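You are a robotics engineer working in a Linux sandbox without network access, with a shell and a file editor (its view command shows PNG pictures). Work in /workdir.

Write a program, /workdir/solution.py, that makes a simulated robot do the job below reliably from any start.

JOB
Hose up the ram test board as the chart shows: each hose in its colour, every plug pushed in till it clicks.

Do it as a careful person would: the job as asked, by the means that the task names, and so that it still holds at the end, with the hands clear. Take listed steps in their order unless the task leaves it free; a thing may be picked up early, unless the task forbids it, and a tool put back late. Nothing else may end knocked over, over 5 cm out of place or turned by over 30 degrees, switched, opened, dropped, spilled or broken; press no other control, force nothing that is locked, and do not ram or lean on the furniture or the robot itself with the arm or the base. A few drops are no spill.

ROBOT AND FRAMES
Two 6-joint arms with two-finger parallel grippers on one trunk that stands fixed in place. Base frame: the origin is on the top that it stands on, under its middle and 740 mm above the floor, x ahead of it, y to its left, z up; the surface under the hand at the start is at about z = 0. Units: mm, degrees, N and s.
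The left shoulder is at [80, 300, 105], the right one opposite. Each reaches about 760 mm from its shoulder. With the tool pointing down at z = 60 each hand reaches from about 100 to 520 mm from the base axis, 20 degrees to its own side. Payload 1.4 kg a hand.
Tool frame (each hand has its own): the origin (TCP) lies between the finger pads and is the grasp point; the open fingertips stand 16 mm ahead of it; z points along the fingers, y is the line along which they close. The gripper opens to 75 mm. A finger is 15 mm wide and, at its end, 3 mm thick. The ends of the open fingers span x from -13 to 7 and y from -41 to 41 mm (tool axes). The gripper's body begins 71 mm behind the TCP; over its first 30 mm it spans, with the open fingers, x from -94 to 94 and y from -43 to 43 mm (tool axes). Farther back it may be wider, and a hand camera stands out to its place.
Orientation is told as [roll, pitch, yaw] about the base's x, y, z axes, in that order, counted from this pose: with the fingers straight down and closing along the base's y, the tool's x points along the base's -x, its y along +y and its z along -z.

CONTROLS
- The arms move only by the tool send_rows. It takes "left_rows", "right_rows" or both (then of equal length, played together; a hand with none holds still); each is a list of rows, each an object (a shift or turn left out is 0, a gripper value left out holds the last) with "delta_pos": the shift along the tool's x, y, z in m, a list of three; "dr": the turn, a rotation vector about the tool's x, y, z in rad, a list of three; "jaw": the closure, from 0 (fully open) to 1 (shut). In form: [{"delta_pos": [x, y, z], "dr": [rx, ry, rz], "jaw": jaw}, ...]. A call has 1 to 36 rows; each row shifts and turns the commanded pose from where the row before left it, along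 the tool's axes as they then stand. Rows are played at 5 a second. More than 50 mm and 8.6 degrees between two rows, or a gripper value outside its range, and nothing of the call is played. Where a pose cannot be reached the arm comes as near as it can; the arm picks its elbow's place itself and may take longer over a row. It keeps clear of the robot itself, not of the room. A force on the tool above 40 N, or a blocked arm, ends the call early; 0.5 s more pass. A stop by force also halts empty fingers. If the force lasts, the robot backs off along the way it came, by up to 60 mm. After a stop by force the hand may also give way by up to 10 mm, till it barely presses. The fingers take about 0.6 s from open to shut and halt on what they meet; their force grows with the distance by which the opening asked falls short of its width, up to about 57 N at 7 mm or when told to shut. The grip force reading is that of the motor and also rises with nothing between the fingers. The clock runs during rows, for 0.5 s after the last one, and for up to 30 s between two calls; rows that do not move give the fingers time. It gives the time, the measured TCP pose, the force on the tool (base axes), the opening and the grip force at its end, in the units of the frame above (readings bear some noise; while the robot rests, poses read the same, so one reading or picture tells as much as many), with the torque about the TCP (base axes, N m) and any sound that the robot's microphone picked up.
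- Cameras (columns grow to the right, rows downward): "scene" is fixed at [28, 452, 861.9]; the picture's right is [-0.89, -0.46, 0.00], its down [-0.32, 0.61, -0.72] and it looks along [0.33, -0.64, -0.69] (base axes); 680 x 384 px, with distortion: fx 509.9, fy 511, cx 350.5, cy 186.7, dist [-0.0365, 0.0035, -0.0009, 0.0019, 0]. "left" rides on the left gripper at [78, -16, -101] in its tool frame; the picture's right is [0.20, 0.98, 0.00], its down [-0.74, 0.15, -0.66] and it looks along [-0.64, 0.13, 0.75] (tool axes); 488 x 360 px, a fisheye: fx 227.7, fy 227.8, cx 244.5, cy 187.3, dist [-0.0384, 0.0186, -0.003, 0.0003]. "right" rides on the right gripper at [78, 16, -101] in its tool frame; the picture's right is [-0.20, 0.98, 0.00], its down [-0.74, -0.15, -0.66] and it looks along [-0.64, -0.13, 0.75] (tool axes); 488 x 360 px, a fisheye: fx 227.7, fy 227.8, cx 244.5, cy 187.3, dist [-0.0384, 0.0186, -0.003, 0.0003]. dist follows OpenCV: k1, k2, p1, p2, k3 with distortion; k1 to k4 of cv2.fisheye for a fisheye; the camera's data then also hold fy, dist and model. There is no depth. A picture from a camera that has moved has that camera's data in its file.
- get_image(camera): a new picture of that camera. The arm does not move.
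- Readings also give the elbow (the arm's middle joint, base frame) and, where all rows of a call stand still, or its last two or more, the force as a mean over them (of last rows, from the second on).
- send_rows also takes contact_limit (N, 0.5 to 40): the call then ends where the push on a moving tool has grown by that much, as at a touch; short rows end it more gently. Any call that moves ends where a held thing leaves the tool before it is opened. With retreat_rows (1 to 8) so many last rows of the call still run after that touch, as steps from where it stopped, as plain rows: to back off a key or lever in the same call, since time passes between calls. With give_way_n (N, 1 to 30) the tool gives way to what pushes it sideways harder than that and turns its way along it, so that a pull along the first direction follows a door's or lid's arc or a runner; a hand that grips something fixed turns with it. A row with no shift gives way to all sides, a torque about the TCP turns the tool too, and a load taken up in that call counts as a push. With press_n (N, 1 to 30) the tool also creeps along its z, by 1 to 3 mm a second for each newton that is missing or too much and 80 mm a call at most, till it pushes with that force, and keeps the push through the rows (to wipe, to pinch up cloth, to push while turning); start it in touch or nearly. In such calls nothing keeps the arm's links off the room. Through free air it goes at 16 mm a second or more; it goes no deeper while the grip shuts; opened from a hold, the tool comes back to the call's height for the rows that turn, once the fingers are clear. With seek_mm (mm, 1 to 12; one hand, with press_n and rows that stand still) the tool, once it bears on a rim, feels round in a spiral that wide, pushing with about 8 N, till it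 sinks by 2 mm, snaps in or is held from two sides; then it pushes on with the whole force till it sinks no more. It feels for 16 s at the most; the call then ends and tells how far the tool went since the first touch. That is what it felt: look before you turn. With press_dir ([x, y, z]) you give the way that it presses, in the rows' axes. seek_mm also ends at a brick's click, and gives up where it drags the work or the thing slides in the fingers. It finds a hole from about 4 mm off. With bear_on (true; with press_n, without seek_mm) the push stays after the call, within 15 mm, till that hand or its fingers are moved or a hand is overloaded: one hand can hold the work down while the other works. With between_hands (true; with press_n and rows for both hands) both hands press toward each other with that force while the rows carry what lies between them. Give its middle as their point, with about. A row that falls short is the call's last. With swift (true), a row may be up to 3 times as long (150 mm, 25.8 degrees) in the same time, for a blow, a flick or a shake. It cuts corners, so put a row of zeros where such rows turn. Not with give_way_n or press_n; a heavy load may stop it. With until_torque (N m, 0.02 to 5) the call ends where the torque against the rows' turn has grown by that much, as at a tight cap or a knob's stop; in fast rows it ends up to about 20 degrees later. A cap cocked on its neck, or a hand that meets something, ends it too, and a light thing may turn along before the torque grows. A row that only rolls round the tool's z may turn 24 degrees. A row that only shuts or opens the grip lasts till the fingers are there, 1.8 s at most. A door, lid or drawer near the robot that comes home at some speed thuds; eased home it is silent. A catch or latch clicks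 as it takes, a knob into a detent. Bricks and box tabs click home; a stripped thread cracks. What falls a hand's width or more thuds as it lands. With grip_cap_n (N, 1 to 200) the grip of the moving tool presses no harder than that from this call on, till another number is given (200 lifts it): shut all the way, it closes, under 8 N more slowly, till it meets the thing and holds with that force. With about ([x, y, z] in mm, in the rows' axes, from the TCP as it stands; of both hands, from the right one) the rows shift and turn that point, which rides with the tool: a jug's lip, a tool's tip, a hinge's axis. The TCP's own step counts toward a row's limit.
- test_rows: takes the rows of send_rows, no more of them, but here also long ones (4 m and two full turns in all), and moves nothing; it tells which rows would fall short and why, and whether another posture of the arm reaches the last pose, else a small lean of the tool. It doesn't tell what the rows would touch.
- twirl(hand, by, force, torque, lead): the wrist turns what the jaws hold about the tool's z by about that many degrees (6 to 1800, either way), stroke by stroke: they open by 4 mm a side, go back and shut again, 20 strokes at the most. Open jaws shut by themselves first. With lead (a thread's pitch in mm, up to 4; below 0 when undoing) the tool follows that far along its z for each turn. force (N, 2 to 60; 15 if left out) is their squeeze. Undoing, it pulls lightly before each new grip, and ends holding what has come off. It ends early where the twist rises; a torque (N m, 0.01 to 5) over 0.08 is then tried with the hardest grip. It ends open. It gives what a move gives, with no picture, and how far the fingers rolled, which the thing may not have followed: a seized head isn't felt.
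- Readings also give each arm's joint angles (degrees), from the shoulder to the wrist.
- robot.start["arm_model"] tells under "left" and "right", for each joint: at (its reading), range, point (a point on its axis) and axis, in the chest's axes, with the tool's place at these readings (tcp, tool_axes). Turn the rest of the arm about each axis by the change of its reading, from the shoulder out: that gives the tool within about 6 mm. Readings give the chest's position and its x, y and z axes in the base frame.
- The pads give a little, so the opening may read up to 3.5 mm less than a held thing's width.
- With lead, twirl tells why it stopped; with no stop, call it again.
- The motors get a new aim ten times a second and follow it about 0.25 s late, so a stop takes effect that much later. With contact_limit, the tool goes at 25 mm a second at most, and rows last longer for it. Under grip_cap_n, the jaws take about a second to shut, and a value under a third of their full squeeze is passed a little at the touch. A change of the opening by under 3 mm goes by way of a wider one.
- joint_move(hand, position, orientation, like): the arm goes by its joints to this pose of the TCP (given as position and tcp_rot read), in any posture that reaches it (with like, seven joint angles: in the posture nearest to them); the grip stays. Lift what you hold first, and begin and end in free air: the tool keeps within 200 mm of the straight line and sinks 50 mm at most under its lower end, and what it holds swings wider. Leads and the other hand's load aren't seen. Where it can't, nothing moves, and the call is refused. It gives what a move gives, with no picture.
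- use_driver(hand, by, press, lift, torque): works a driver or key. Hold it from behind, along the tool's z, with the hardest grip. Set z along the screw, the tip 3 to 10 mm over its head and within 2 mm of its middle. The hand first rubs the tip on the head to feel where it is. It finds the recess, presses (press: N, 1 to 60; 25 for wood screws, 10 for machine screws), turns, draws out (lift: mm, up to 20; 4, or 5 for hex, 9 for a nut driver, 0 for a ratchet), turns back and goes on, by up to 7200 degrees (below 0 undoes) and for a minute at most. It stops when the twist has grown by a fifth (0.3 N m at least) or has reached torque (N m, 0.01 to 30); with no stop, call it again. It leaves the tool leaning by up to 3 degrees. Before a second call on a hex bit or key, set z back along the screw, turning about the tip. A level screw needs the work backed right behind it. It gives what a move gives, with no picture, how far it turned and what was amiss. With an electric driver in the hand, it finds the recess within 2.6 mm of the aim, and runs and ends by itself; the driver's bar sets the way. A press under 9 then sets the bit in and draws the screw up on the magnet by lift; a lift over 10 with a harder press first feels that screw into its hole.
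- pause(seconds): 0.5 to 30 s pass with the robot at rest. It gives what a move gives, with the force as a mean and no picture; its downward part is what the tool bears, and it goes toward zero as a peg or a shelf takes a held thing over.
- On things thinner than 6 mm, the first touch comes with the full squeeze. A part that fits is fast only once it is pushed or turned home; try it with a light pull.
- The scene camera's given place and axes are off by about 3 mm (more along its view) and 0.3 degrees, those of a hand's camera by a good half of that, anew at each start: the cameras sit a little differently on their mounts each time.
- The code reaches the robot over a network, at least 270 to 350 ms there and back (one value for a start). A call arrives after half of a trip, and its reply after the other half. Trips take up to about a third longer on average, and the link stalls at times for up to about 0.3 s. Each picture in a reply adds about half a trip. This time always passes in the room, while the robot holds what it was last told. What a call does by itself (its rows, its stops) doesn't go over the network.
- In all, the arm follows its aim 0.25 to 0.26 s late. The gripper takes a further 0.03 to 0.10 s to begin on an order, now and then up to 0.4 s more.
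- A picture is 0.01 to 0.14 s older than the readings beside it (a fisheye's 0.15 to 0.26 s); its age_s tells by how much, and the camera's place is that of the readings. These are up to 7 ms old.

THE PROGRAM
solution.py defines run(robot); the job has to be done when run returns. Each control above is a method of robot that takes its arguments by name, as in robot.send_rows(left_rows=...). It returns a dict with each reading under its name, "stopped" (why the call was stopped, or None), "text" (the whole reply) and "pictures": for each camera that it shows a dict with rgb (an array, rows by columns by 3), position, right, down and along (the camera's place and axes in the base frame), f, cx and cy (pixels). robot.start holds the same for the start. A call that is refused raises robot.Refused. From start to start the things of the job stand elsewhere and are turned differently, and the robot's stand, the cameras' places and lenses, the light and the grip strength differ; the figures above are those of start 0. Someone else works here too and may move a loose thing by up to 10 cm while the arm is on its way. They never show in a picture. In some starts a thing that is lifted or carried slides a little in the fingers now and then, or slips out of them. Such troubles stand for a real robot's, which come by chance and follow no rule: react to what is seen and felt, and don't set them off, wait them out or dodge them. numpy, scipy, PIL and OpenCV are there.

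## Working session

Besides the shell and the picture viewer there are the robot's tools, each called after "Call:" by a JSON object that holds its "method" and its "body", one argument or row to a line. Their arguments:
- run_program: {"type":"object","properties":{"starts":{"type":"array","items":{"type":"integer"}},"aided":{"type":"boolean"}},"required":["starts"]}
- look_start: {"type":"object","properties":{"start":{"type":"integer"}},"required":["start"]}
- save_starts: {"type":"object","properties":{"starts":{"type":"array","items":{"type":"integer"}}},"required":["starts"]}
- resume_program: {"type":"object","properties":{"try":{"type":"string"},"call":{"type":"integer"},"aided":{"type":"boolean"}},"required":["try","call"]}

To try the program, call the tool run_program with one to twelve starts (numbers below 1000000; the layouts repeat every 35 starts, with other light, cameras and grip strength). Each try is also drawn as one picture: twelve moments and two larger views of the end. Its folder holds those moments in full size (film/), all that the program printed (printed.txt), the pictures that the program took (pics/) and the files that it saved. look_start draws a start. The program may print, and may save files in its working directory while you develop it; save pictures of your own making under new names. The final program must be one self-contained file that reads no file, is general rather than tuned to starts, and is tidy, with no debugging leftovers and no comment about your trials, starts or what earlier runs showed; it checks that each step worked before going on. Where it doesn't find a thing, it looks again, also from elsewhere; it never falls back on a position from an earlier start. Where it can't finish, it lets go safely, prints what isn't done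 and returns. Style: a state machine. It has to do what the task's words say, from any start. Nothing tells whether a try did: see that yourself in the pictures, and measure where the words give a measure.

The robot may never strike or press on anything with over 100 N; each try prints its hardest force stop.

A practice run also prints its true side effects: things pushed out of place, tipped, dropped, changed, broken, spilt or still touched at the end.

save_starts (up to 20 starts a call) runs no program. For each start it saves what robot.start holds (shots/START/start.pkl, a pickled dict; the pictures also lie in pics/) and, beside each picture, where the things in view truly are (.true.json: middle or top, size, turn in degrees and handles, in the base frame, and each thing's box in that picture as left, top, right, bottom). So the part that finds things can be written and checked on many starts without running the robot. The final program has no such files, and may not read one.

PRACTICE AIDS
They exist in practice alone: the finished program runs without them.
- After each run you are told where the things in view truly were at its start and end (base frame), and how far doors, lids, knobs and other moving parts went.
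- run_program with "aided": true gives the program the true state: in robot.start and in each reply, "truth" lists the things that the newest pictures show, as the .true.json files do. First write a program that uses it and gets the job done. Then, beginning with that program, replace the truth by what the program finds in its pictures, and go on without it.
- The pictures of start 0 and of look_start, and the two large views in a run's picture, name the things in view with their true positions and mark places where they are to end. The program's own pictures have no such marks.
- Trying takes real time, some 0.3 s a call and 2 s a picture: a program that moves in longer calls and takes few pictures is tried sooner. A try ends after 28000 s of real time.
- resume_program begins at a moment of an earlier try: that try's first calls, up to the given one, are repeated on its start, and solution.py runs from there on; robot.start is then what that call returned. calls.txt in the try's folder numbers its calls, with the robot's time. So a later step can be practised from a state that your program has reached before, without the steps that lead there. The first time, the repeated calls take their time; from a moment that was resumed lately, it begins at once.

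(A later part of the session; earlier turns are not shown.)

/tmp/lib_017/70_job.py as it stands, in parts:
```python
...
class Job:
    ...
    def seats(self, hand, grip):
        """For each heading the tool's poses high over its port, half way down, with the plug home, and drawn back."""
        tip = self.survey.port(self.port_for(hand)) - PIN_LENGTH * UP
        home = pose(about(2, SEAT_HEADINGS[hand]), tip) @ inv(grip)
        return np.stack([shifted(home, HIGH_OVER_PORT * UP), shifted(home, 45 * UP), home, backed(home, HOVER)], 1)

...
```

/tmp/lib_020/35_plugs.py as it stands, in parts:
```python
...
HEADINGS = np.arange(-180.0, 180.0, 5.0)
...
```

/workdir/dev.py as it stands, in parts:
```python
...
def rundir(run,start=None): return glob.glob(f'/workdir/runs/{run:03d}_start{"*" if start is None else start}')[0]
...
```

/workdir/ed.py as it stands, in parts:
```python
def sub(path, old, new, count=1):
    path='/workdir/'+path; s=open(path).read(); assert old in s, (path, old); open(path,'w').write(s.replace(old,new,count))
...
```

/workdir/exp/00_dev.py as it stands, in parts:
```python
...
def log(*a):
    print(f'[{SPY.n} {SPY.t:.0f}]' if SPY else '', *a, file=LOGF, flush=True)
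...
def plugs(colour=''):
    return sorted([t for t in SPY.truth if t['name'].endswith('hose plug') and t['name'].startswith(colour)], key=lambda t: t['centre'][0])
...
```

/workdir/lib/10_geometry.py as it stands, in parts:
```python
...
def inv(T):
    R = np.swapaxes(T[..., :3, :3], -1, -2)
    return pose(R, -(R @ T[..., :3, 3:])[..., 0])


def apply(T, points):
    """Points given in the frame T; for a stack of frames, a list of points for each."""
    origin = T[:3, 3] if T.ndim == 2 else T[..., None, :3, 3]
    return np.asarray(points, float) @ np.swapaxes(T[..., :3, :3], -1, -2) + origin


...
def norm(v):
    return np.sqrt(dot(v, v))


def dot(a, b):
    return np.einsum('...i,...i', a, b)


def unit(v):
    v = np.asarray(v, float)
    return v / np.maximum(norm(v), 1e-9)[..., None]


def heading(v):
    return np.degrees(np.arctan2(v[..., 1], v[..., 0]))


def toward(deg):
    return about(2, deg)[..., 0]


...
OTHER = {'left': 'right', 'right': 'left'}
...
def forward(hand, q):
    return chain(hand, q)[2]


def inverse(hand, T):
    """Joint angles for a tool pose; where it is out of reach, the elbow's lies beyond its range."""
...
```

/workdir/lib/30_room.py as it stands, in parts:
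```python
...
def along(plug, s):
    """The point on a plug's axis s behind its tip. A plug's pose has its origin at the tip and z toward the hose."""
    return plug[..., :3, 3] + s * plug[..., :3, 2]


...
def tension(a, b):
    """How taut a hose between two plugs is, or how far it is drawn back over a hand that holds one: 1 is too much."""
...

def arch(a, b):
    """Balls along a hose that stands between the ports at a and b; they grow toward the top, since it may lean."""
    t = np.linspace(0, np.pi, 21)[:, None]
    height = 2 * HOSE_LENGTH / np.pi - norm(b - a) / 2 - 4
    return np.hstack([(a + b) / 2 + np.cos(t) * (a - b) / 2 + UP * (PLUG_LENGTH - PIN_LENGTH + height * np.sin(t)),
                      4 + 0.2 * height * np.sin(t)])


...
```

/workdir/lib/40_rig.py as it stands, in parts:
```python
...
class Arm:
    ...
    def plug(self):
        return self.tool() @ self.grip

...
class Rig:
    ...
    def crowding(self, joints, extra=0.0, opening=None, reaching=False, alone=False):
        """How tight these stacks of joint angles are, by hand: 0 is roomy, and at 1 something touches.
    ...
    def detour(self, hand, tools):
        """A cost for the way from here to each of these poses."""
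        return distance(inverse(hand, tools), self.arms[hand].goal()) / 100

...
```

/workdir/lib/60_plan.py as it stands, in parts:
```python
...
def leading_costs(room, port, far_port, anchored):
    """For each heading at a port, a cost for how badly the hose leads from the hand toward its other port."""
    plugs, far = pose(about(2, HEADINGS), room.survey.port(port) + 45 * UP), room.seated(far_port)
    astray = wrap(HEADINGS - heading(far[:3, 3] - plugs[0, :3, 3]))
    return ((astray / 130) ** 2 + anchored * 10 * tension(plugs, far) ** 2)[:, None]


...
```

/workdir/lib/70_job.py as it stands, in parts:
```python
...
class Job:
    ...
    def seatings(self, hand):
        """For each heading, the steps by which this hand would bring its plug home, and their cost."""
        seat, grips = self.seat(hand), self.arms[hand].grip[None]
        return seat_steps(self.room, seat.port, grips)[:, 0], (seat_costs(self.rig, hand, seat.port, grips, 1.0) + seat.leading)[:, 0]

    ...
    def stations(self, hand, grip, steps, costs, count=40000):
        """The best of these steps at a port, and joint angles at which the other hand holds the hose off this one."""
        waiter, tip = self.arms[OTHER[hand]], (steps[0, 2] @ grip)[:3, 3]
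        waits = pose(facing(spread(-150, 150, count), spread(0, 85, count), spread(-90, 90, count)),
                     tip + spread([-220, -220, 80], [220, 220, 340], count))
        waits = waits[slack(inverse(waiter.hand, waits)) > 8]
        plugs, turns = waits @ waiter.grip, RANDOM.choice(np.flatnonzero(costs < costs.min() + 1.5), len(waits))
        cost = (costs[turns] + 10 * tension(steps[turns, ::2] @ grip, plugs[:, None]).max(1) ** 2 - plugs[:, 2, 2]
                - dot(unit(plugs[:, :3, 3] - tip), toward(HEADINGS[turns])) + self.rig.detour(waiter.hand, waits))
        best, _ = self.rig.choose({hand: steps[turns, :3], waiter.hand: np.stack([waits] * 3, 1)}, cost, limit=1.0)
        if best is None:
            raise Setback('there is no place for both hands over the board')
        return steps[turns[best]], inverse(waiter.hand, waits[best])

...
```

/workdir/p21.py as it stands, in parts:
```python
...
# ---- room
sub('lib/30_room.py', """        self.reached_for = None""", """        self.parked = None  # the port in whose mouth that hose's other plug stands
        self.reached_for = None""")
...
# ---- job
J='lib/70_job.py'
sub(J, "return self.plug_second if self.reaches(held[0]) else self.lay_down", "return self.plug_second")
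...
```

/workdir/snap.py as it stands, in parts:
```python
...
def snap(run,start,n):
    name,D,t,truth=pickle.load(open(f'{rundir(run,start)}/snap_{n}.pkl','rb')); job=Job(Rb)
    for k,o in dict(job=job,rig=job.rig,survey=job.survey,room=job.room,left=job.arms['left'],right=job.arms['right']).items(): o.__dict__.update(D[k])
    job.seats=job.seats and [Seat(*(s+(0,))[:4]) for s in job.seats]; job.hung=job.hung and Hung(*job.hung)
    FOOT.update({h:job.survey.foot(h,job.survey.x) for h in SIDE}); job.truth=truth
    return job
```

```bash
cd /workdir; python3 - <<'E'
from ed import *
sub('lib/70_job.py',"""        cost = (costs[turns] + 10 * tension(steps[turns, ::2] @ grip, plugs[:, None]).max(1) ** 2 - plugs[:, 2, 2]
                - dot(unit(plugs[:, :3, 3] - tip), toward(HEADINGS[turns])) + self.rig.detour(waiter.hand, waits))
""","""        mine = steps[turns, ::2] @ grip
        cost = (costs[turns] + 10 * tension(mine, plugs[:, None]).max(1) ** 2 - plugs[:, 2, 2]
                + hooking(mine[:, 1], plugs) + hooking(plugs, mine[:, 1]) + self.rig.detour(waiter.hand, waits))
""")
sub('lib/30_room.py',"def arch(a, b):",'''def hooking(plug, other):
    """A cost for a hose that leads off sideways from a held plug, and so may catch on the corner of the hand's body."""
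    way = ((along(other, 77) - along(plug, 77))[..., None, :] @ plug[..., :3, :3])[..., 0, :]
    return np.abs(heading(way) / 55) ** 3


def arch(a, b):''')
E
cat > q64.py <<'E'
from snap import *
import re
for run,s in [(21,203),(21,238),(21,209),(21,175),(20,103),(20,169),(20,114),(20,168)]:
    d=rundir(run,s)
    for l in open(d+'/log.txt'):
        if 'STATE plug_first' in l:
            n=int(l[1:].split()[0]); job=snap(run,s,n); hand=job.seats[0].hand
            if run==20: job.seats=[t._replace(leading=leading_costs(job.room,t.port,job.seats[1-i].port,i==1)) for i,t in enumerate(job.seats)]
            try: st,wait=job.stations(hand,job.arms[hand].grip,*job.seatings(hand))
            except Setback: print(run,s,n,'none'); continue
            o=job.arms[OTHER[hand]]; P=forward(o.hand,wait)@o.grip; H=st[2]@job.arms[hand].grip; out=''
            for a,b in ((H,P),(P,H)):
                v=apply(inv(a),along(b,77))-[0,0,77]; out+=f' az {heading(v):4.0f} el {np.degrees(np.arcsin(v[2]/norm(v))):4.0f}'
            q={hand:inverse(hand,st[:3]),o.hand:np.stack([wait]*3)}
            print(run,s,n,hand,job.seats[0].port,f'hd {heading(st[2,:3,2]):.0f}',out,f'd {norm(v):.0f} ten {tension(st[:3]@job.arms[hand].grip,P[None]+0*st[:3]).max():.2f} crowd {job.rig.crowding(q).max():.2f}',(P[:3,3]-H[:3,3]).round(),P[2,2].round(2))
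E
OMP_NUM_THREADS=1 python3 q64.py
```

```text
21 203 70 right NOSE2 hd 50  az   23 el   35 az  -14 el  -17 d 124 ten 0.00 crowd 0.00 [ 55. 113.  77.] 0.92
21 203 118 left TAIL2 hd -75  az   15 el    9 az   29 el   42 d 160 ten 0.00 crowd 0.01 [  90. -199.   59.] 0.57
21 238 74 right NOSE2 hd 50  az   16 el   40 az  -16 el  -29 d 110 ten 0.00 crowd 0.00 [49. 86. 73.] 0.97
21 238 119 left TAIL2 hd -75  az    7 el   15 az   36 el   28 d 168 ten 0.00 crowd 0.11 [  61. -206.   67.] 0.69
21 209 68 right NOSE2 hd 65  az   -2 el   22 az  -18 el  -17 d 153 ten 0.00 crowd 0.00 [ 58. 136.  57.] 0.99
21 209 116 left TAIL2 hd -75  az    2 el   72 az   48 el  -20 d 187 ten 0.11 crowd 0.11 [  23. -116.  209.] 0.6
21 175 71 right NOSE2 hd 55  az   20 el   14 az  -21 el    5 d 158 ten 0.00 crowd 0.00 [ 92. 156.  62.] 0.71
21 175 151 right TAIL2 hd -55  az  114 el   22 az  -33 el  -64 d 197 ten 0.60 crowd 0.64 [ 49. 120. 100.] 0.67
21 175 202 left TAIL1 hd -75  az   23 el   56 az   48 el  -14 d 166 ten 0.00 crowd 0.08 [  62. -128.  161.] 0.7
20 103 64 right NOSE2 hd 60  az   20 el   22 az  -17 el  -20 d 178 ten 0.00 crowd 0.00 [ 38. 164.  66.] 0.99
20 103 122 left TAIL2 hd -75  az  -23 el   37 az   16 el  -11 d 166 ten 0.00 crowd 0.50 [ -15. -165.  106.] 0.9
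20 103 166 left TAIL2 hd -70  az  -21 el   67 az   28 el  -23 d 175 ten 0.00 crowd 0.07 [  25. -117.  184.] 0.69
20 103 266 left TAIL1 hd -75  az    4 el   66 az   45 el  -49 d 177 ten 0.00 crowd 0.08 [ 42. -84. 165.] 0.95
20 103 317 right NOSE1 hd -35  az   82 el   55 az  -57 el  -52 d 178 ten 0.00 crowd 0.02 [ 77.  71. 147.] 0.99
20 103 401 right P hd -20  az   39 el   34 az   13 el  -78 d 185 ten 0.07 crowd 0.36 [ 80.  46. 138.] 0.54
20 169 116 right NOSE2 hd 85  az   28 el   44 az   -1 el  -26 d 163 ten 0.00 crowd 0.00 [-70. 121. 118.] 0.93
20 169 167 left TAIL2 hd -75  az   17 el   77 az    6 el  -61 d 181 ten 0.01 crowd 0.06 [ 12. -58. 181.] 0.94
20 169 267 left OUT hd -100  az   -8 el   65 az    9 el  -50 d 158 ten 0.00 crowd 0.00 [-10. -85. 148.] 0.95
20 169 348 left TAIL1 hd -75  az   11 el   19 az   19 el   -3 d 155 ten 0.00 crowd 0.31 [  87. -144.   55.] 0.94
20 169 430 right B1 hd 25  az   15 el   38 az  -31 el  -27 d 152 ten 0.00 crowd 0.61 [98. 93. 96.] 0.97
20 114 66 right NOSE2 hd 90  az   26 el   51 az   -8 el  -61 d 178 ten 0.00 crowd 0.00 [-62.  73. 145.] 0.91
20 114 120 left TAIL2 hd -75  az  -21 el   17 az   -8 el    3 d 179 ten 0.00 crowd 0.01 [  -2. -197.   58.] 0.91
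20 114 202 left TAIL1 hd -75  az  -15 el   59 az   18 el    2 d 185 ten 0.08 crowd 0.08 [  33. -157.  202.] 0.44
20 114 270 right P hd -5  az   46 el   44 az  -21 el  -63 d 165 ten 0.00 crowd 0.48 [ 28.  70. 146.] 0.6
20 114 337 right P hd -5  az   27 el   51 az  -40 el   -4 d 155 ten 0.00 crowd 0.45 [142.  61. 145.] 0.68
20 114 385 right B1 hd 0  az   26 el   27 az  -44 el   20 d 172 ten 0.00 crowd 0.52 [187.  94. 104.] 0.67
20 168 68 right TAIL2 hd 70  az    8 el   56 az   -6 el  -43 d 132 ten 0.00 crowd 0.00 [  4.  90. 113.] 0.96
20 168 175 right TAIL1 hd -25  az   58 el   46 az  -45 el  -67 d 185 ten 0.08 crowd 0.45 [ 70.  69. 143.] 0.87
20 168 227 right NOSE1 hd 10  az   29 el   49 az  -30 el  -78 d 141 ten 0.00 crowd 0.51 [ 37.  39. 117.] 0.86
20 168 301 left OUT hd -100  az   18 el   74 az   -1 el  -66 d 183 ten 0.04 crowd 0.04 [ -2. -61. 176.] 0.98
20 168 396 right NOSE2 hd 55  az   15 el   33 az  -21 el  -21 d 165 ten 0.00 crowd 0.23 [ 62. 142.  92.] 0.97
```

```bash
cd /workdir; grep -B8 -A4 "SETBACK let_go" runs/021_start182/log.txt | cut -c1-330; grep -E "take |PLAN" runs/021_start182/log.txt | cut -c1-160; grep -B3 -A3 "SETBACK pick" runs/021_start184/log.txt | cut -c1-250;  grep -B5 -A6 "SETBACK hand_over" runs/021_start203/log.txt | cut -c1-250
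```

```text
[72 276]   held [391.1  24.2 360.2] x_z -0.41 rise -11 drift [ 7.7 40.8 -2.7]
[72 276]   approach cost 0.3 clear 7 bulge 7 slant 61 tight 0.00
[74 282]   exact [-0.7 -0.3  0.4] 1.9 [0.79, 0.72, 0.95, 0.95]
[78 295]   take left op 15.0 hd -73 slant 61 at [-7.2  0.   7.2] tipz 68.9 crowd 0.69
[78 295]   twist 0 holder at [391.7  24.6 359.8] rise -11 hd 146
[78 295] STATE let_go ('orange', 'NOSE2', 'B2') ['left', 'right'] 
[82 314]    call send_rows  {'right hand out of reach, approached as far as the arm can': "row 1 (row 1: the arm can't take that pose from this posture; short by 0.0 mm and 4.0 degrees)"}
[82 314]    CUT right [ 37.  11. 128.  33.  16.  93.] tcp [181.  14. 141.] slack 14; crowd 0.90 hose 0.00 cramp -0.48 path [[37.0, 12.0, 129.0, 34.0, 20.0, 92.0], [37.0, 12.0, 129.0, 34.0, 20.0, 92.0], [37.0, 12.0, 129.0, 34.0, 20.0, 92.0]] other [ 71.1 -42.3 121.2  21.1  71.9  84.4] F [1.9, -0.5, -0.4]
[82 314]   SETBACK let_go a move was cut short line [1660, 1999, 915, 2046, 997] ['jaws', 'jaws', 'play', 'play']
[82 314] PLAN ['NOSE2', 'TAIL2', 'TAIL1', 'NOSE1', 'OUT'] ['right NOSE2 hd 65 c 1.1', 'left B2 hd -55 c 0.2']
[82 314] STATE hand_over ('orange', 'NOSE2', 'B2') ['left'] 
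[83 321]    sync right [ 0.1  0.   0.   0.1  0.  -0.2] 7.2
[86 340]   inspect right [236.3 129.9 137.6] hd 0
[39 128] PLAN ['NOSE2', 'TAIL2', 'TAIL1', 'NOSE1', 'OUT'] ['right NOSE2 hd 65 c 1.1', 'left B2 hd -55 c 0.2']
[63 232]   take right op 13.7 hd -176 slant -96 at [-2.5  0.  13.9] tipz 4.0 crowd 0.21
[78 295]   take left op 15.0 hd -73 slant 61 at [-7.2  0.   7.2] tipz 68.9 crowd 0.69
[82 314]    call send_rows  {'right hand out of reach, approached as far as the arm can': "row 1 (row 1: the arm can't take that pose from this posture; short b
[82 314] PLAN ['NOSE2', 'TAIL2', 'TAIL1', 'NOSE1', 'OUT'] ['right NOSE2 hd 65 c 1.1', 'left B2 hd -55 c 0.2']
[95 369]   take right op 13.3 hd -258 slant 61 at [-5.4  0.   8.7] tipz 167.0 crowd 0.23
[116 440] PLAN ['TAIL2', 'TAIL1', 'NOSE1', 'OUT'] ['left TAIL2 hd -75 c 1.6', 'right NOSE1 hd 10 c 2.6', 'left A2 hd -65 c 1.4']
[133 510]   take left op 11.7 hd 19 slant -88 at [-5.7  0.  11.5] tipz 2.6 crowd 0.02
[148 568]   take right op 14.8 hd -233 slant 61 at [-3.1  0.   8.1] tipz 81.9 crowd 0.70
[152 584] PLAN ['TAIL2', 'TAIL1', 'NOSE1', 'OUT'] ['left TAIL2 hd -75 c 1.6', 'right NOSE1 hd 10 c 2.6', 'left A2 hd -65 c 1.4']
[164 638]   take left op 14.4 hd -17 slant 61 at [-4.2  0.   6.8] tipz 86.8 crowd 0.64
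[190 737] STATE retake ('blue', 'TAIL2', 'A2') [] TAIL2
[112 394] STATE pick ('orange', 'NOSE1', 'B1') [] 
[113 406]   inspect right [ 268.6 -288.1    7.5] hd 16
[121 431]   lost; truth [([90, -114, 7], -105, 91), ([192, -284, 7], -73, 91), ([415, -181, 7], -99, 90), ([512, -196, 7], -77, 91)]
[121 431]   SETBACK pick the orange plug is not where it was expected line [1530, 1959, 1489] ['inspect', 'inspect']
[121 431] STATE pick ('orange', 'NOSE1', 'B1') [] 
[121 431]   inspect right [  89.5 -108.9    7.5] hd -16
[125 446]   found [  89.  -113.6   10.8] off [-0.5 -4.7  3.3] hd -14 tilt 92 scores [0.92, 0.91] truth orang [ 1.  -0.4 -3.8] tilt 91 yaw -105.0
[198 746]   found [264.2  46.3 213. ] off [-34.5 -20.6  77.7] hd 114 tilt 26 scores [0.89, 0.8] truth blue  [-10.2   1.7   3. ] tilt 28 yaw -135.0
[198 746]   held [159.7  18.5 328.8] x_z -0.24 rise 54 drift [-38.7 -16.4  79.8]
[198 746]   approach cost 0.2 clear 10 bulge 8 slant 58 tight 0.00
[200 751]   exact [-1.   0.6  0.5] 2.0 [0.88, 0.78, 0.26, 0.26]
[200 751]   take left op 45.0 hd -33 
[200 751]   SETBACK hand_over the blue plug has moved line [1644, 1973, 1511] ['take', 'take']
[200 751] STATE hand_over ('blue', 'TAIL2', 'A2') ['right'] 
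[202 762] END left 4 real 1551 cpu 73
```

```bash
cd /workdir; ls; wc -l lib/*.py exp/*.py; cat lib/70_job.py
```

```text
calib.pkl
dev.py
ed.py
exp
groups.pkl
groups2.pkl
hv.py
hw.py
k0.py
k1.py
k2.py
k3.py
lib
mk.sh
mk_all.sh
mock.py
mock_extra.py
mont.py
obs13.pkl
p21.py
pics
ports0.py
q.py
q10.py
q11.py
q12.py
q13.py
q14.py
q15.py
q16.py
q17.py
q18.py
q19.py
q2.py
q20.py
q21.py
q22.py
q23.py
q24.py
q25.py
q26.py
q27.py
q28.py
q3.py
q30.py
q31.py
q32.py
q33.py
q34.py
q35.py
q36.py
q37.py
q38.py
q39.py
q4.py
q40.py
q41.py
q42.py
q43.py
q44.py
q45.py
q46.py
q47.py
q48.py
q5.py
q50.py
q51.py
q52.py
q53.py
q54.py
q55.py
q56.py
q57.py
q58.py
q59.py
q6.py
q60.py
q61.py
q62.py
q63.py
q64.py
q7.py
q8.py
q9.py
runs
shots
snap.py
solution.py
src
st.py
st2.py
start0
t1.py
t2.py
t3.py
t4.py
t5.py
t6.py
t7.py
t8.py
t9.py
topview.py
view
   246 lib/10_geometry.py
   143 lib/20_survey.py
   201 lib/30_room.py
   198 lib/35_plugs.py
   380 lib/40_rig.py
    77 lib/60_plan.py
   613 lib/70_job.py
     4 lib/90_main.py
   200 exp/00_dev.py
    37 exp/e1.py
    16 exp/e10.py
     4 exp/e11.py
    56 exp/e2.py
    24 exp/e3.py
    23 exp/e4.py
     9 exp/e5.py
    16 exp/e6.py
    49 exp/e7.py
     2 exp/e8.py
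     2 exp/e9.py
     2 exp/em.py
  2302 total


# ---------------------------------------------------------------- the job

# Tries at a port: how far ahead to set the plug's tip, its pitch, how wide to feel round and for how many rows.
TRIES = [(1, 0, 9, 36), (5, -5, 9, 36), (-4, 4, 9, 36), (1, 0, 14, 72), (8, -7, 12, 72), (-7, 7, 12, 72)]
PITCHES = [9, -8, 17]
DIRECTIONS = sphere(300)
PATIENCE, TIME_ALLOWED = 50, 3600

# How a hose was seen to hang: its far plug's pose in the held plug's frame, and a cost for taking it at each heading.
Hung = namedtuple('Hung', 'plug costs')


def sharpness(cameras, points):
    """For level things at these points, how many pixels of each camera go to a millimetre at the least."""
    d = cameras[..., None, :3, 3] - points
    return 228 * d[..., 2] / dot(d, d)


class Job:
    """A state machine: each state is a method that returns the next one, or raises a Setback."""

    def __init__(self, robot):
        self.rig = Rig(robot)
        self.arms, self.survey, self.room = self.rig.arms, self.rig.survey, self.rig.room
        self.uncalibrated, self.hoses, self.bare = list(SIDE), list(HOSES), set()
        self.checked = self.caught = False
        self.seats = self.missing = None
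        self.cells = self.unseen = self.chosen = self.hung = None
        self.leads, self.retakes, self.setbacks = [], 0, 0

    def run(self):
        state, patience = self.decide, PATIENCE
        while patience and state and self.rig.state['t'] < TIME_ALLOWED:
            try:
                state = state()
            except (Setback, self.rig.robot.Refused) as trouble:
                print(f'{state.__name__}: {trouble}')
                state, patience, self.setbacks = self.decide, patience - 1, self.setbacks + 1
                if self.setbacks % 6 == 0:  # new grips may help where new tries do not
                    for arm in self.arms.values():
                        arm.sure = False
        self.finish()

    @property
    def colour(self):
        return self.hoses[0][0]

    def holders(self):
        return [hand for hand, arm in self.arms.items() if arm.grip is not None]

    def decide(self):
        """Chooses the next state from where the two plugs of the hose in work are."""
        held, anchor = self.holders(), self.room.anchor
        self.rig.dangling = held[0] if len(held) == 1 and not anchor else None
        self.rig.drift = self.hung = self.room.reached_for = None
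        if self.cells is None:
            return self.find_board
        if self.uncalibrated:
            return self.calibrate
        if not held and ('pop' in self.rig.sounds or not self.hoses and not self.checked):
            return self.check
        if not self.hoses:
            return None
        if anchor and held and self.holds_well(held[0]):
            return self.plug_second
        if anchor:
            return self.retake if self.retakes and not held else self.unplug
        if not self.seats:
            return self.plan
        if not held:
            return self.search
        if len(held) == 1:
            return self.lift_clear if self.caught else self.hand_over
        return self.plug_first if all(map(self.holds_well, held)) else self.let_go

    # ------------------------------------------------ getting to know the board and the arms

    def find_board(self):
        rig = self.rig
        for hand in SIDE:
            rig.rest(hand)
        for hand, y in (('left', -30), ('right', -200), ('left', -120), ('right', -60), ('right', -290), ('left', 90)):
            rig.rest(OTHER[hand])
            area = level_grid([340, y, PORT_HEIGHT], 120, 140, 20).reshape(-1, 3)
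            tools, cameras = rig.viewpoints(hand, [340, y, PORT_HEIGHT], 260, 400)
            cover = rig.shows(hand, cameras, area) * np.clip(5 * sharpness(cameras, area) - 1.4, 0, 1)
            if rig.view(hand, tools, -20 * cover.mean(1), reach=300).ports:
                self.room.board_found()
                x, y = self.survey.board()[:2, 3]
                self.cells = self.room.resting(level_grid([(x + 230) / 2, y, 0], (x + 370) / 2, 420, 28).reshape(-1, 3))
                self.unseen = self.likely()
                self.uncalibrated = [hand, OTHER[hand]]
                return self.decide
        raise Setback('the board is not in sight')

    def calibrate(self):
        """Looks at the ports from many postures, to learn where an arm truly is."""
        rig, hand, seen, counted = self.rig, self.uncalibrated[0], [], 0
        rig.rest(OTHER[hand])
        while counted < 8 and len(seen) < 14:
            ports = apply(self.survey.board(), PORT_POINTS)
            tools, cameras = rig.viewpoints(hand, ports, 170, 330)
            shown = (rig.shows(hand, cameras, ports) & (sharpness(cameras, ports) > 0.5)).sum(1)
            novelty = np.min([norm(inverse(hand, tools) - q) for q in seen] + [np.full(len(tools), 100)], 0)
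            picture = rig.view(hand, tools, -np.minimum(shown, 8) - novelty / 15, 60 if counted < 2 else 16, shake=0.7)
            seen.append(picture.q)
            counted += picture.ports > 0
            self.arms[hand].doubt = [25, 15, 8, 4, 0][min(counted, 4)]
        if counted < 4:
            raise Setback(f'the {hand} camera does not find the ports')
        self.uncalibrated.remove(hand)
        return self.decide

    def plan(self):
        """Settles which hose is next and how it goes in; a colour that was not found waits for its next turn."""
        colours = {self.colour} if self.holders() else {hose[0] for hose in self.hoses}
        self.hoses, self.seats = make_plan(self.rig, self.hoses, colours - {self.missing} or colours)
        return self.decide

    def seat(self, hand):
        """The next seat that is meant for this hand."""
        return next(seat for seat in self.seats if seat.hand == hand)

    def suiting(self, hand):
        """For each slant of grip, by how much it is worse than the best."""
        costs = self.seat(hand).costs.min(0)
        return costs - costs.min()

    def seatings(self, hand):
        """For each heading, the steps by which this hand would bring its plug home, and their cost."""
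        seat, grips = self.seat(hand), self.arms[hand].grip[None]
        return seat_steps(self.room, seat.port, grips)[:, 0], (seat_costs(self.rig, hand, seat.port, grips, 1.0) + seat.leading)[:, 0]

    def holds_well(self, hand):
        """Whether a hand's grip suits its port; with each setback, less is asked of it."""
        arm, bearable = self.arms[hand], self.seat(hand).costs.min() + 4 + self.setbacks
        return arm.sure and 48 < slant_of(arm.grip) < 70 and self.seatings(hand)[1].min() < bearable

    # ------------------------------------------------ finding and picking up a plug

    def likely(self):
        """How likely a loose plug that can be taken is in each cell of the table."""
        x, y, _ = apply(inv(self.survey.board()), self.cells).T
        clear = reduce(np.minimum, [norm((self.cells - FOOT[hand])[:, :2]) - 70 for hand in SIDE],
                       self.room.to_chart(self.cells) - 20) > 0
        return clear * np.where(np.abs(y) > 150, 1, 0.25) * np.interp(self.cells[:, 0], [0, 100, 380, 600], [0.3, 1, 1, 0.3])

    def look_around(self):
        """Takes the picture that shows most of what is unseen, and notes the plugs in it."""
        rig, options = self.rig, []
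        for hand in SIDE:
            tools, cameras = rig.viewpoints(hand, self.cells[self.unseen > 0.3 * self.unseen.max()], 220, 380)
            cover = rig.shows(hand, cameras, self.cells) & (sharpness(cameras, self.cells) > 0.52)
            cost = 4 * self.arms[hand].resting - cover @ self.unseen / 4
            options.append((rig.choose({hand: tools}, cost, limit=0.5, extra=8.0)[1], hand, tools, cost))
        _, hand, tools, cost = min(options, key=lambda option: option[0])
        rig.rest(OTHER[hand])
        picture = rig.view(hand, tools, cost)
        seen = (sharpness(picture.T, self.cells) > 0.48) & ~hidden(picture, self.cells, self.room)
        self.unseen *= np.where(seen, 0.1, 0.93)
        self.note(picture)

    def note(self, picture):
        """Adds the plugs that a picture shows to the leads."""
        middle = self.cells.mean(0)
        points = self.room.resting(level_grid(middle, *(self.cells.max(0) - middle)[:2] + 30, 2.5).reshape(-1, 3))
        points = points[sharpness(picture.T, points) > 0.35]
        points = points[(self.room.to_chart(points) > 20) & (self.room.hard(points + 10 * UP) > 9)]
        on_table = self.room.hard(points * [1, 1, 0] + 17.5 * UP) > 12
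        searches = [(colour, on_table, 0.55, 0) for colour in sorted({hose[0] for hose in self.hoses})]
        if self.setbacks:  # the hose may have fallen on the board, many of whose parts look like a black plug
            searches.append((self.colour, ~on_table, 0.76 if self.colour == 'black' else 0.58, 3))
        for colour, area, least, cost in searches:
            for score, plug in find_plugs([picture], colour, points[area], toward(np.arange(0, 360, 15)), 6, level=True):
                if score > least and not hidden(picture, along(plug, np.array([[10], [30], [55]])), self.room).any():
                    self.leads.append((colour, plug, cost + 12 * max(0.85 - score, 0) + 6 * clutter(picture, plug)))

    def forget(self, place, radius):
        """Drops the leads of the colour in work that lie near a place."""
        self.leads = [lead for lead in self.leads if lead[0] != self.colour or norm(along(lead[1], BITE) - place) > radius]

    def belongs(self, plug):
        """Whether a plug can be the free one of the hose in work."""
        sleeve = along(plug, SLEEVE_MIDDLE)
        if any(norm(sleeve - along(self.room.seated(port), SLEEVE_MIDDLE)) < 20 for port in self.room.standing):
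            return False
        return not self.rig.dangling or self.room.hard(sleeve) > 12 and norm(sleeve - self.held()[:3, 3]) > 75

    def grasp(self, hand, plug):
        """The best approach to a lying plug, and its cost. Where there is no room, the hose behind the plug will do."""
        grips = [(slant, 0, min(cost, 14)) for slant, cost in zip(SLANTS, self.suiting(hand))]
        grips += [(slant, behind, cost + abs(abs(slant) - 90) / 20)
                  for slant in np.r_[54:125:8, -120:-55:8] for behind, cost in ((0, 12), (45, 18), (75, 21))]
        headings, slants, behind, cost = (a.flatten() for a in np.broadcast_arrays(HEADINGS[:, None], *np.transpose(grips)))
        steps = approaches(backed(plug, -behind[:, None]), headings, slants, *((9.5, 18.0) if plug[2, 2] < 0.35 else (7.0, 0.0)))
        cost += 8 * np.abs(steps[:, 2, 2, 1]) + 20 * np.maximum(steps[:, 2, 2, 2] + 0.3, 0)
        sunk = max((self.room.resting(along(plug, BITE)) - along(plug, BITE))[2], 0)
        raised = shifted(steps, np.outer([0, 0, 3], UP) + sunk * UP)
        best, cost = self.rig.choose({hand: raised}, cost, limit=0.8, opening=30.0, alone=True)
        return None if best is None else shifted(steps[best], -2 * (behind[best] > 0) * UP), cost

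    def search(self):
        """Looks over the table till a plug of the wanted colour shows that a hand can take."""
        options = [(cost + self.grasp(hand, plug)[1], hand, plug) for colour, plug, cost in self.leads
                   if colour == self.colour for hand in SIDE]
        cost, *self.chosen = min(options, key=lambda option: option[0], default=[np.inf])
        left_to_see = self.unseen.sum() / self.likely().sum()
        if cost < np.interp(left_to_see, [0.1, 0.15, 0.6], [99, 9, 4.5]):
            return self.pick
        if left_to_see < 0.1:
            self.leads, self.unseen, self.missing, self.seats = [], self.likely(), self.colour, None
            raise Setback(f'no {self.colour} plug is to be seen within reach')
        self.look_around()
        return self.search

    def inspect(self, hand, guess, radius):
        """The pose of a plug within that radius of the guess, from the first two views that agree on it, and those views."""
        rig, pictures, centre = self.rig, [], along(guess, SLEEVE_MIDDLE)
        mine, other = self.arms[hand].shape(), self.arms[OTHER[hand]].shape()
        balls = np.vstack([other.centres, mine.centres[-2:]]), np.r_[other.radii, mine.radii[-2:]]
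        good, fair, weight = (0.7, 0.58, 12) if self.colour == 'black' else (0.6, 0.5, 5)
        steps = np.arange(-radius, radius + 1, 2.6 + radius / 100)
        points = centre + np.stack(np.meshgrid(steps, steps, steps[np.abs(steps) < 90]), -1).reshape(-1, 3)
        points = points[(points[:, 2] > 0) & (norm(points - centre) < radius)]
        wanted = np.vstack([along(guess, np.array([[-15], [85]] * 5)), centre + 0.55 * radius * sphere(14)])
        hose, found = along(guess, np.array([[110], [140]])), []
        for _ in range(4):
            tools, cameras = rig.viewpoints(hand, centre, 160, 185 + 0.6 * radius, 8000)
            eyes = cameras[:, :3, 3]
            d = unit(eyes - centre)
            backdrop = centre - d * (centre[2] / np.maximum(d[:, 2:], 0.2))
            cost = 12 * np.maximum(np.abs(d @ guess[:3, 2]) - 0.5, 0) + 12 * np.maximum(0.45 - d[:, 2], 0)
            cost += weight * np.clip(1 - self.room.leeway(backdrop, eyes, balls) / (10 + 0.5 * radius), 0, 1)
            cost += 8 * (self.room.leeway(centre + 0 * eyes, eyes, balls, 12) < 1)
            cost += 1.2 * (~rig.shows(hand, cameras, wanted)).sum(1)
            cost += 2.0 * (guess[2, 2] > 0.35) * (~rig.shows(hand, cameras, hose, fingers=True)).sum(1)
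            cost += sum(25 * np.maximum(d @ unit(p.T[:3, 3] - centre) - 0.72, 0) for p in pictures) / max(len(pictures), 1)
            picture = rig.view(hand, tools, cost, shake=0.7)
            for pair in ([p, picture] for p in pictures if unit(p.T[:3, 3] - centre) @ unit(picture.T[:3, 3] - centre) < 0.94):
< truncated lines 368-470 >
...      rig, other = self.rig, OTHER[holder]
        tools, plugs = self.high_poses(holder, 2 * count)
        tips = hanging(plugs, rig.drift)[0]
        high = np.flatnonzero((tips[:, 2] > 40) & (tips[:, 2] < 170))
        if not len(high):
            raise Setback('the hose does not hang as it should')
        ways = np.linspace(hanging(self.arms[holder].plug())[0], tips, 8)[2:] * [1, 1, 0] + 120 * UP
        snags = np.maximum(140 - self.room.soft(tips), 0) + np.maximum(110 - self.room.soft(ways).min(0), 0)
        some, turns = RANDOM.choice(high, count), RANDOM.choice(len(HEADINGS), count)
        tools, plugs, tips = tools[some], plugs[some], tips[some]
        if self.hung:
            others, cost = holding(plugs @ self.hung.plug, HEADINGS[turns], grip), self.hung.costs[turns]
        else:
            tilts = spread([-tilt, -tilt, 0], [tilt, tilt, 0], count)
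            others = holding(pose(Rot.from_rotvec(tilts, degrees=True).as_matrix(), tips), HEADINGS[turns], grip)
            cost = norm(tilts) / 15 + 0.8 * np.cos(np.radians(HEADINGS[turns] - heading(leaning(plugs))))
        detour = rig.detour(holder, tools)
        cost = (cost + self.twist_cost(holder, plugs, heading(others[:, :3, 2])) + detour + 2 * (detour > 0.01)
                + 3 * (self.room.hard(tips * [1, 1, 0] + 60 * UP) < 55) + snags[some] / 30
                + np.maximum(22 - slack(inverse(other, others)), 0) / 4 + ((norm(tips - FOOT[other]) - 300) / 120) ** 2
                + np.maximum(15 - slack(inverse(holder, tools)), 0) / 4 + np.maximum(140 - tools[:, 0, 3], 0) / 30
                + self.setbacks * spread(0, 0.3, count))
        best, _ = rig.choose({holder: np.stack([tools, tools], 1), other: np.stack([backed(others, HOVER), others], 1)},
                             cost, limit=0.8, extra=12.0, opening=45.0, reaching=True)
        if best is None:
            raise Setback('there is no place where the hands can meet')
        return {holder: inverse(holder, tools[best]), other: inverse(other, others[best])}

    def approach(self, hand, plug, costs, opening):
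        """The best approach to a plug that hangs or stands, given a cost for each heading and slant, and its cost."""
        steps = approaches(plug, HEADINGS[:, None], SLANTS, 7.0).reshape(-1, 3, 4, 4)
        costs = costs.ravel() + self.rig.detour(hand, steps[:, 0]) / 2
        if self.rig.dangling:
            costs += self.twist_cost(self.rig.dangling, self.held(), heading(steps[:, 2, :3, 2]))
        best, cost = self.rig.choose({hand: steps}, costs, limit=0.85, opening=opening, reaching=True)
        return None if best is None else steps[best], cost

    def hand_over(self):
        """One hand lets the hose hang, and the other one takes its far plug. If that hangs badly, it is shown anew."""
        rig, holder, known = self.rig, self.rig.dangling, self.hung
        taker = OTHER[holder]
        slant = self.suiting(taker).argmin()
        goal = self.meeting(holder, grip_at(SLANTS[slant]), 0)[holder]
        if np.abs(goal - self.arms[holder].goal()).max() > 0.1:
            rig.rest(taker)
            rig.travel({holder: goal})
            rig.pause(7)
        held = self.held()
        usual = hanging(held)[0]
        self.caught = bool(self.room.links)
        plug, pictures = self.inspect(taker, *((held @ known.plug, 50) if known else (pose(np.eye(3), usual), 150)))
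        self.caught = False
        hose = trace(pictures, self.colour, plug)
        costs = bulge(taker, plug, np.vstack([hose, np.linspace(hose[-1], along(held, 90), 10)]))
        rig.drift = (plug[:3, 3] - usual) @ about(2, heading(leaning(held)))
        self.hung = Hung(inv(held) @ plug, costs[:, slant])
        steps, cost = self.approach(taker, plug, costs + self.suiting(taker), 45.0)
        if cost > 7 and not known:
            return self.hand_over
        if cost > 14:
            raise Setback('the hanging plug cannot be reached')
        self.take(taker, plug, pictures, steps, 40.0)
        return self.decide

    def lift_clear(self):
        """Lifts the hose high over the board, as a far plug that is not found may have caught in a hose that is in."""
        holder, self.caught = self.rig.dangling, False
        self.rig.rest(OTHER[holder])
        self.hoist(holder, self.survey.board()[:3, 3] + 240 * UP)
        return self.decide

    def let_go(self):
        """A hand whose grip does not suit its port lets its plug hang from the other hand."""
        hand = min(SIDE, key=self.holds_well)
        arm = self.arms[hand]
        self.rig.travel(self.meeting(OTHER[hand], arm.grip, 45))
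        self.seats, self.setbacks = None, self.setbacks + 1
        arm.jaws(45)
        arm.move(backed(arm.tool(), HOVER), pace=0.5)
        return self.decide

    # ------------------------------------------------ plugging in

    def clicks(self, arm, plug, radius, rows):
        """One try at the port under the tip of this plug's pose; tells whether the plug clicked home."""
        def snapped():
            return 'snap' in self.rig.sounds[before:]

        aim, before = arm.hover(plug), len(self.rig.sounds)
        try:
            arm.feel(aim, radius, rows)
            felt = (arm.plug() - plug)[:3, 3]
            aim = shifted(aim, felt * [1, 1, 0])
            for force, tilt in PUSHES:
                if not snapped():
                    arm.push(aim, force, tilt)
            sunk = (arm.plug() - plug)[2, 3] < min(felt[2] - 1.8, -2)
            for pitch in PITCHES if sunk else []:  # it is in the port's mouth, so it must stand askew in the fingers
                pitched = nudged(aim, [0, pitch, 0, 0, 0, 0])
                tool = shifted(pitched, -6 * UP) @ inv(arm.grip)
                if not snapped() and self.rig.crowding({arm.hand: inverse(arm.hand, tool)}, alone=True) < 1.1:
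                    arm.move(tool, pace=0.3)
                    arm.push(pitched, *PUSHES[0])
        except Setback:
            if not snapped() and (arm.grip is None or not arm.sure):
                raise
        return snapped()

    def push_in(self, hand, home):
        """Brings the plug down to its seat: till it clicks in a port of its own, or else loosely. Then the hand lets go."""
        arm, room, port = self.arms[hand], self.room, self.seat(hand).port
        arm.move(shifted(home, 30 * UP), pace=0.6, shake=0.5)
        self.rig.look(hand)
        plug = pose(about(2, heading(home[:3, 2])), self.survey.port(port))
        if port not in self.hoses[0]:
            aim = arm.hover(plug)
            arm.feel(aim, *TRIES[0][2:])
            arm.push(shifted(aim, (arm.plug() - plug)[:3, 3] * [1, 1, 0]), RESTING_FORCE, PUSHES[0][1])
            room.parked, self.retakes = port, 3
        else:
            for ahead, pitch, radius, rows in TRIES:
                if self.clicks(arm, plug @ pose(about(1, pitch), [ahead, 0, 0]), radius, rows):
                    break
                arm.move(shifted(arm.tool(), (PIN_LENGTH + 10) * UP), pace=0.3)
            else:
                arm.sure, arm.barred = False, np.vstack([arm.barred, inverse(hand, home)])
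                arm.move(shifted(home, HIGH_OVER_PORT * UP), pace=0.6)
                raise Setback(f'the plug does not go into {port}')
            self.bare.discard(port)
            if room.anchor:
                room.links.append(self.hoses.pop(0)[1:])
                self.missing, self.checked, self.retakes, self.setbacks = None, False, 0, 0
            room.anchor = None if room.anchor else port
        self.seats = self.seats[1:]
        arm.jaws(26)
        arm.move(backed(arm.tool(), HOVER), pace=0.5)

    def stations(self, hand, grip, steps, costs, count=40000):
        """The best of these steps at a port, and joint angles at which the other hand holds the hose off this one."""
        waiter, tip = self.arms[OTHER[hand]], (steps[0, 2] @ grip)[:3, 3]
        waits = pose(facing(spread(-150, 150, count), spread(0, 85, count), spread(-90, 90, count)),
                     tip + spread([-220, -220, 80], [220, 220, 340], count))
        waits = waits[slack(inverse(waiter.hand, waits)) > 8]
        plugs, turns = waits @ waiter.grip, RANDOM.choice(np.flatnonzero(costs < costs.min() + 1.5), len(waits))
        mine = steps[turns, ::2] @ grip
        cost = (costs[turns] + 10 * tension(mine, plugs[:, None]).max(1) ** 2 - plugs[:, 2, 2]
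                + hooking(mine[:, 1], plugs) + hooking(plugs, mine[:, 1]) + self.rig.detour(waiter.hand, waits))
        best, _ = self.rig.choose({hand: steps[turns, :3], waiter.hand: np.stack([waits] * 3, 1)}, cost, limit=1.0)
        if best is None:
            raise Setback('there is no place for both hands over the board')
        return steps[turns[best]], inverse(waiter.hand, waits[best])

    def plug_first(self):
        """Both hands carry the hose over the board, and one of them plugs in."""
        hand = self.seats[0].hand
        (high, _, home, _), wait = self.stations(hand, self.arms[hand].grip, *self.seatings(hand))
        self.rig.travel({hand: inverse(hand, high), OTHER[hand]: wait})
        self.push_in(hand, home)
        return self.decide

    def plug_second(self):
        hand, = self.holders()
        self.rig.rest(OTHER[hand])
        steps, costs = self.seatings(hand)
        best, cost = self.rig.choose({hand: steps[:, :3]}, costs + self.setbacks * spread(0, 0.3, len(costs)), limit=1.5)
        if cost > UNFIT:
            raise Setback('there is no way to the port')
        high, _, home, _ = steps[best]
        self.rig.travel({hand: inverse(hand, high)})
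        self.push_in(hand, home)
        return self.decide

    # ------------------------------------------------ when one plug is in, and the other one cannot follow at once

    def draw_out(self, hand, port, radius, costs):
        """Takes the plug that stands at a port; returns the tool's pose that has it drawn up along its axis."""
        self.room.reached_for = port
        plug, pictures = self.inspect(hand, pose(np.eye(3), self.room.seated(port)[:3, 3]), radius)
        steps, _ = self.approach(hand, plug, costs + bulge(hand, plug, trace(pictures, self.colour, plug)), 32.0)
        if steps is None:
            raise Setback('the plug cannot be reached')
        self.take(hand, plug, pictures, steps, 32.0)
        return shifted(steps[-1], HIGH_OVER_PORT * unit(plug[:3, 2] + UP))

    def retake(self):
        """The hand that put the first plug in takes the second one from where the other hand has stood it."""
        rig, hand = self.rig, self.seats[0].hand
        self.retakes -= 1
        rig.rest(OTHER[hand])
        high = self.draw_out(hand, self.room.parked, [150, 90, 35][self.retakes], self.suiting(hand))
        self.room.parked, self.retakes, before = None, 0, rig.sounds
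        self.arms[hand].move(high, pace=0.2)
        rig.sounds = before
        return self.decide

    def unplug(self):
        """Draws the plug that is in out again, so that the hose can be begun anew."""
        rig, room, grips = self.rig, self.room, grip_at(SLANTS[2:3])
        port = room.reached_for = room.anchor
        costs = {hand: seat_costs(rig, hand, port, grips)[:, 0] for hand in SIDE if hand not in self.holders()}
        hand = min(costs, key=lambda hand: costs[hand].min())
        rig.rest(hand if self.holders() else OTHER[hand])
        if self.holders():
            try:
                _, wait = self.stations(hand, grips[0], seat_steps(room, port, grips)[:, 0], costs[hand])
            except Setback:
                self.put_down(OTHER[hand])
                raise
            rig.travel({OTHER[hand]: wait})
        high = self.draw_out(hand, port, 20, SLANT_COSTS)
        room.anchor, room.parked, self.seats, before = None, None, None, rig.sounds
        self.arms[hand].move(high, pace=0.2)
        rig.sounds = before
        if self.holders() == [hand]:
            self.hoist(hand, high[:3, 3])
        return self.decide

    def put_down(self, hand):
        """Lowers a held plug as far as there is room, and lets go of it."""
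        rig, arm = self.rig, self.arms[hand]
        lower = shifted(arm.tool(), -np.outer(np.arange(0, 300, 10), UP))
        clear = rig.crowding({hand: inverse(hand, lower)}, alone=True) < 0.8
        with suppress(Setback, rig.robot.Refused):
            arm.move(lower[max(np.argmin(np.r_[clear, False]) - 1, 0)], pace=0.5)
        with suppress(Setback, rig.robot.Refused):
            arm.jaws(45)
            arm.move(backed(arm.tool(), HOVER), pace=0.5)

    # ------------------------------------------------ the end

    def check(self):
        """Looks at the board from several sides; a hose that has left one of its ports bare is to be done again."""
        rig, room, eyes = self.rig, self.room, []
        ports, (seen, seen_bare) = apply(self.survey.board(), PORT_POINTS), np.zeros((2, len(PORTS)))
        for hand in sorted([*SIDE] * 2, key=lambda hand: (self.arms[hand].resting, hand)):
            rig.rest(OTHER[hand])
            tools, cameras = rig.viewpoints(hand, ports, 200, 340)
            cost = sum(np.maximum(2 - norm(cameras[:, :3, 3] - eye) / 75, 0) for eye in eyes)
            cost -= (rig.shows(hand, cameras, ports) & (sharpness(cameras, ports) > 0.55)) @ (~room.free / (1 + seen))
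            picture = rig.view(hand, tools, cost)
            shown = (sharpness(picture.T, ports) > 0.5) & ~hidden(picture, ports + 40 * UP, room)
            seen_bare += shown & [is_bare(picture, port) for port in ports]
            seen, eyes = seen + shown, eyes + [picture.T[:3, 3]]
        views_needed = 1 if 'pop' in rig.sounds else 2
        self.bare |= {name for name, count in zip(PORTS, seen_bare) if count >= views_needed}
        rig.sounds, self.checked = '', True
        undone = [hose for hose in HOSES if hose[1:] in room.links and self.bare & set(hose[1:])]
        if room.anchor in self.bare:
            room.anchor, room.parked, self.seats, self.retakes = None, None, None, 0
        if undone and not room.anchor:
            room.links.remove(undone[0][1:])
            room.anchor = min(set(undone[0][1:]) - self.bare, default=None)
            self.hoses, self.seats, self.unseen = undone[:1] + self.hoses, None, self.likely()
            raise Setback(f'the {self.colour} hose has come out')
        return self.decide

    def finish(self):
        """Lowers and lets go of whatever is still held, takes both hands away from the work and tells what is left."""
        rig = self.rig
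        for hand in self.holders():
            self.put_down(hand)
        rig.dangling = None
        for hand in [*SIDE] * 3:
            with suppress(Setback, rig.robot.Refused):
                rig.rest(hand)
        for colour, a, b in HOSES:
            if (a, b) not in self.room.links or self.bare & {a, b}:
                print(f'Not done: the {colour} hose from {a} to {b}')
        if 'pop' in rig.sounds:
            print('Not done: a plug was heard to come out of its port')
```

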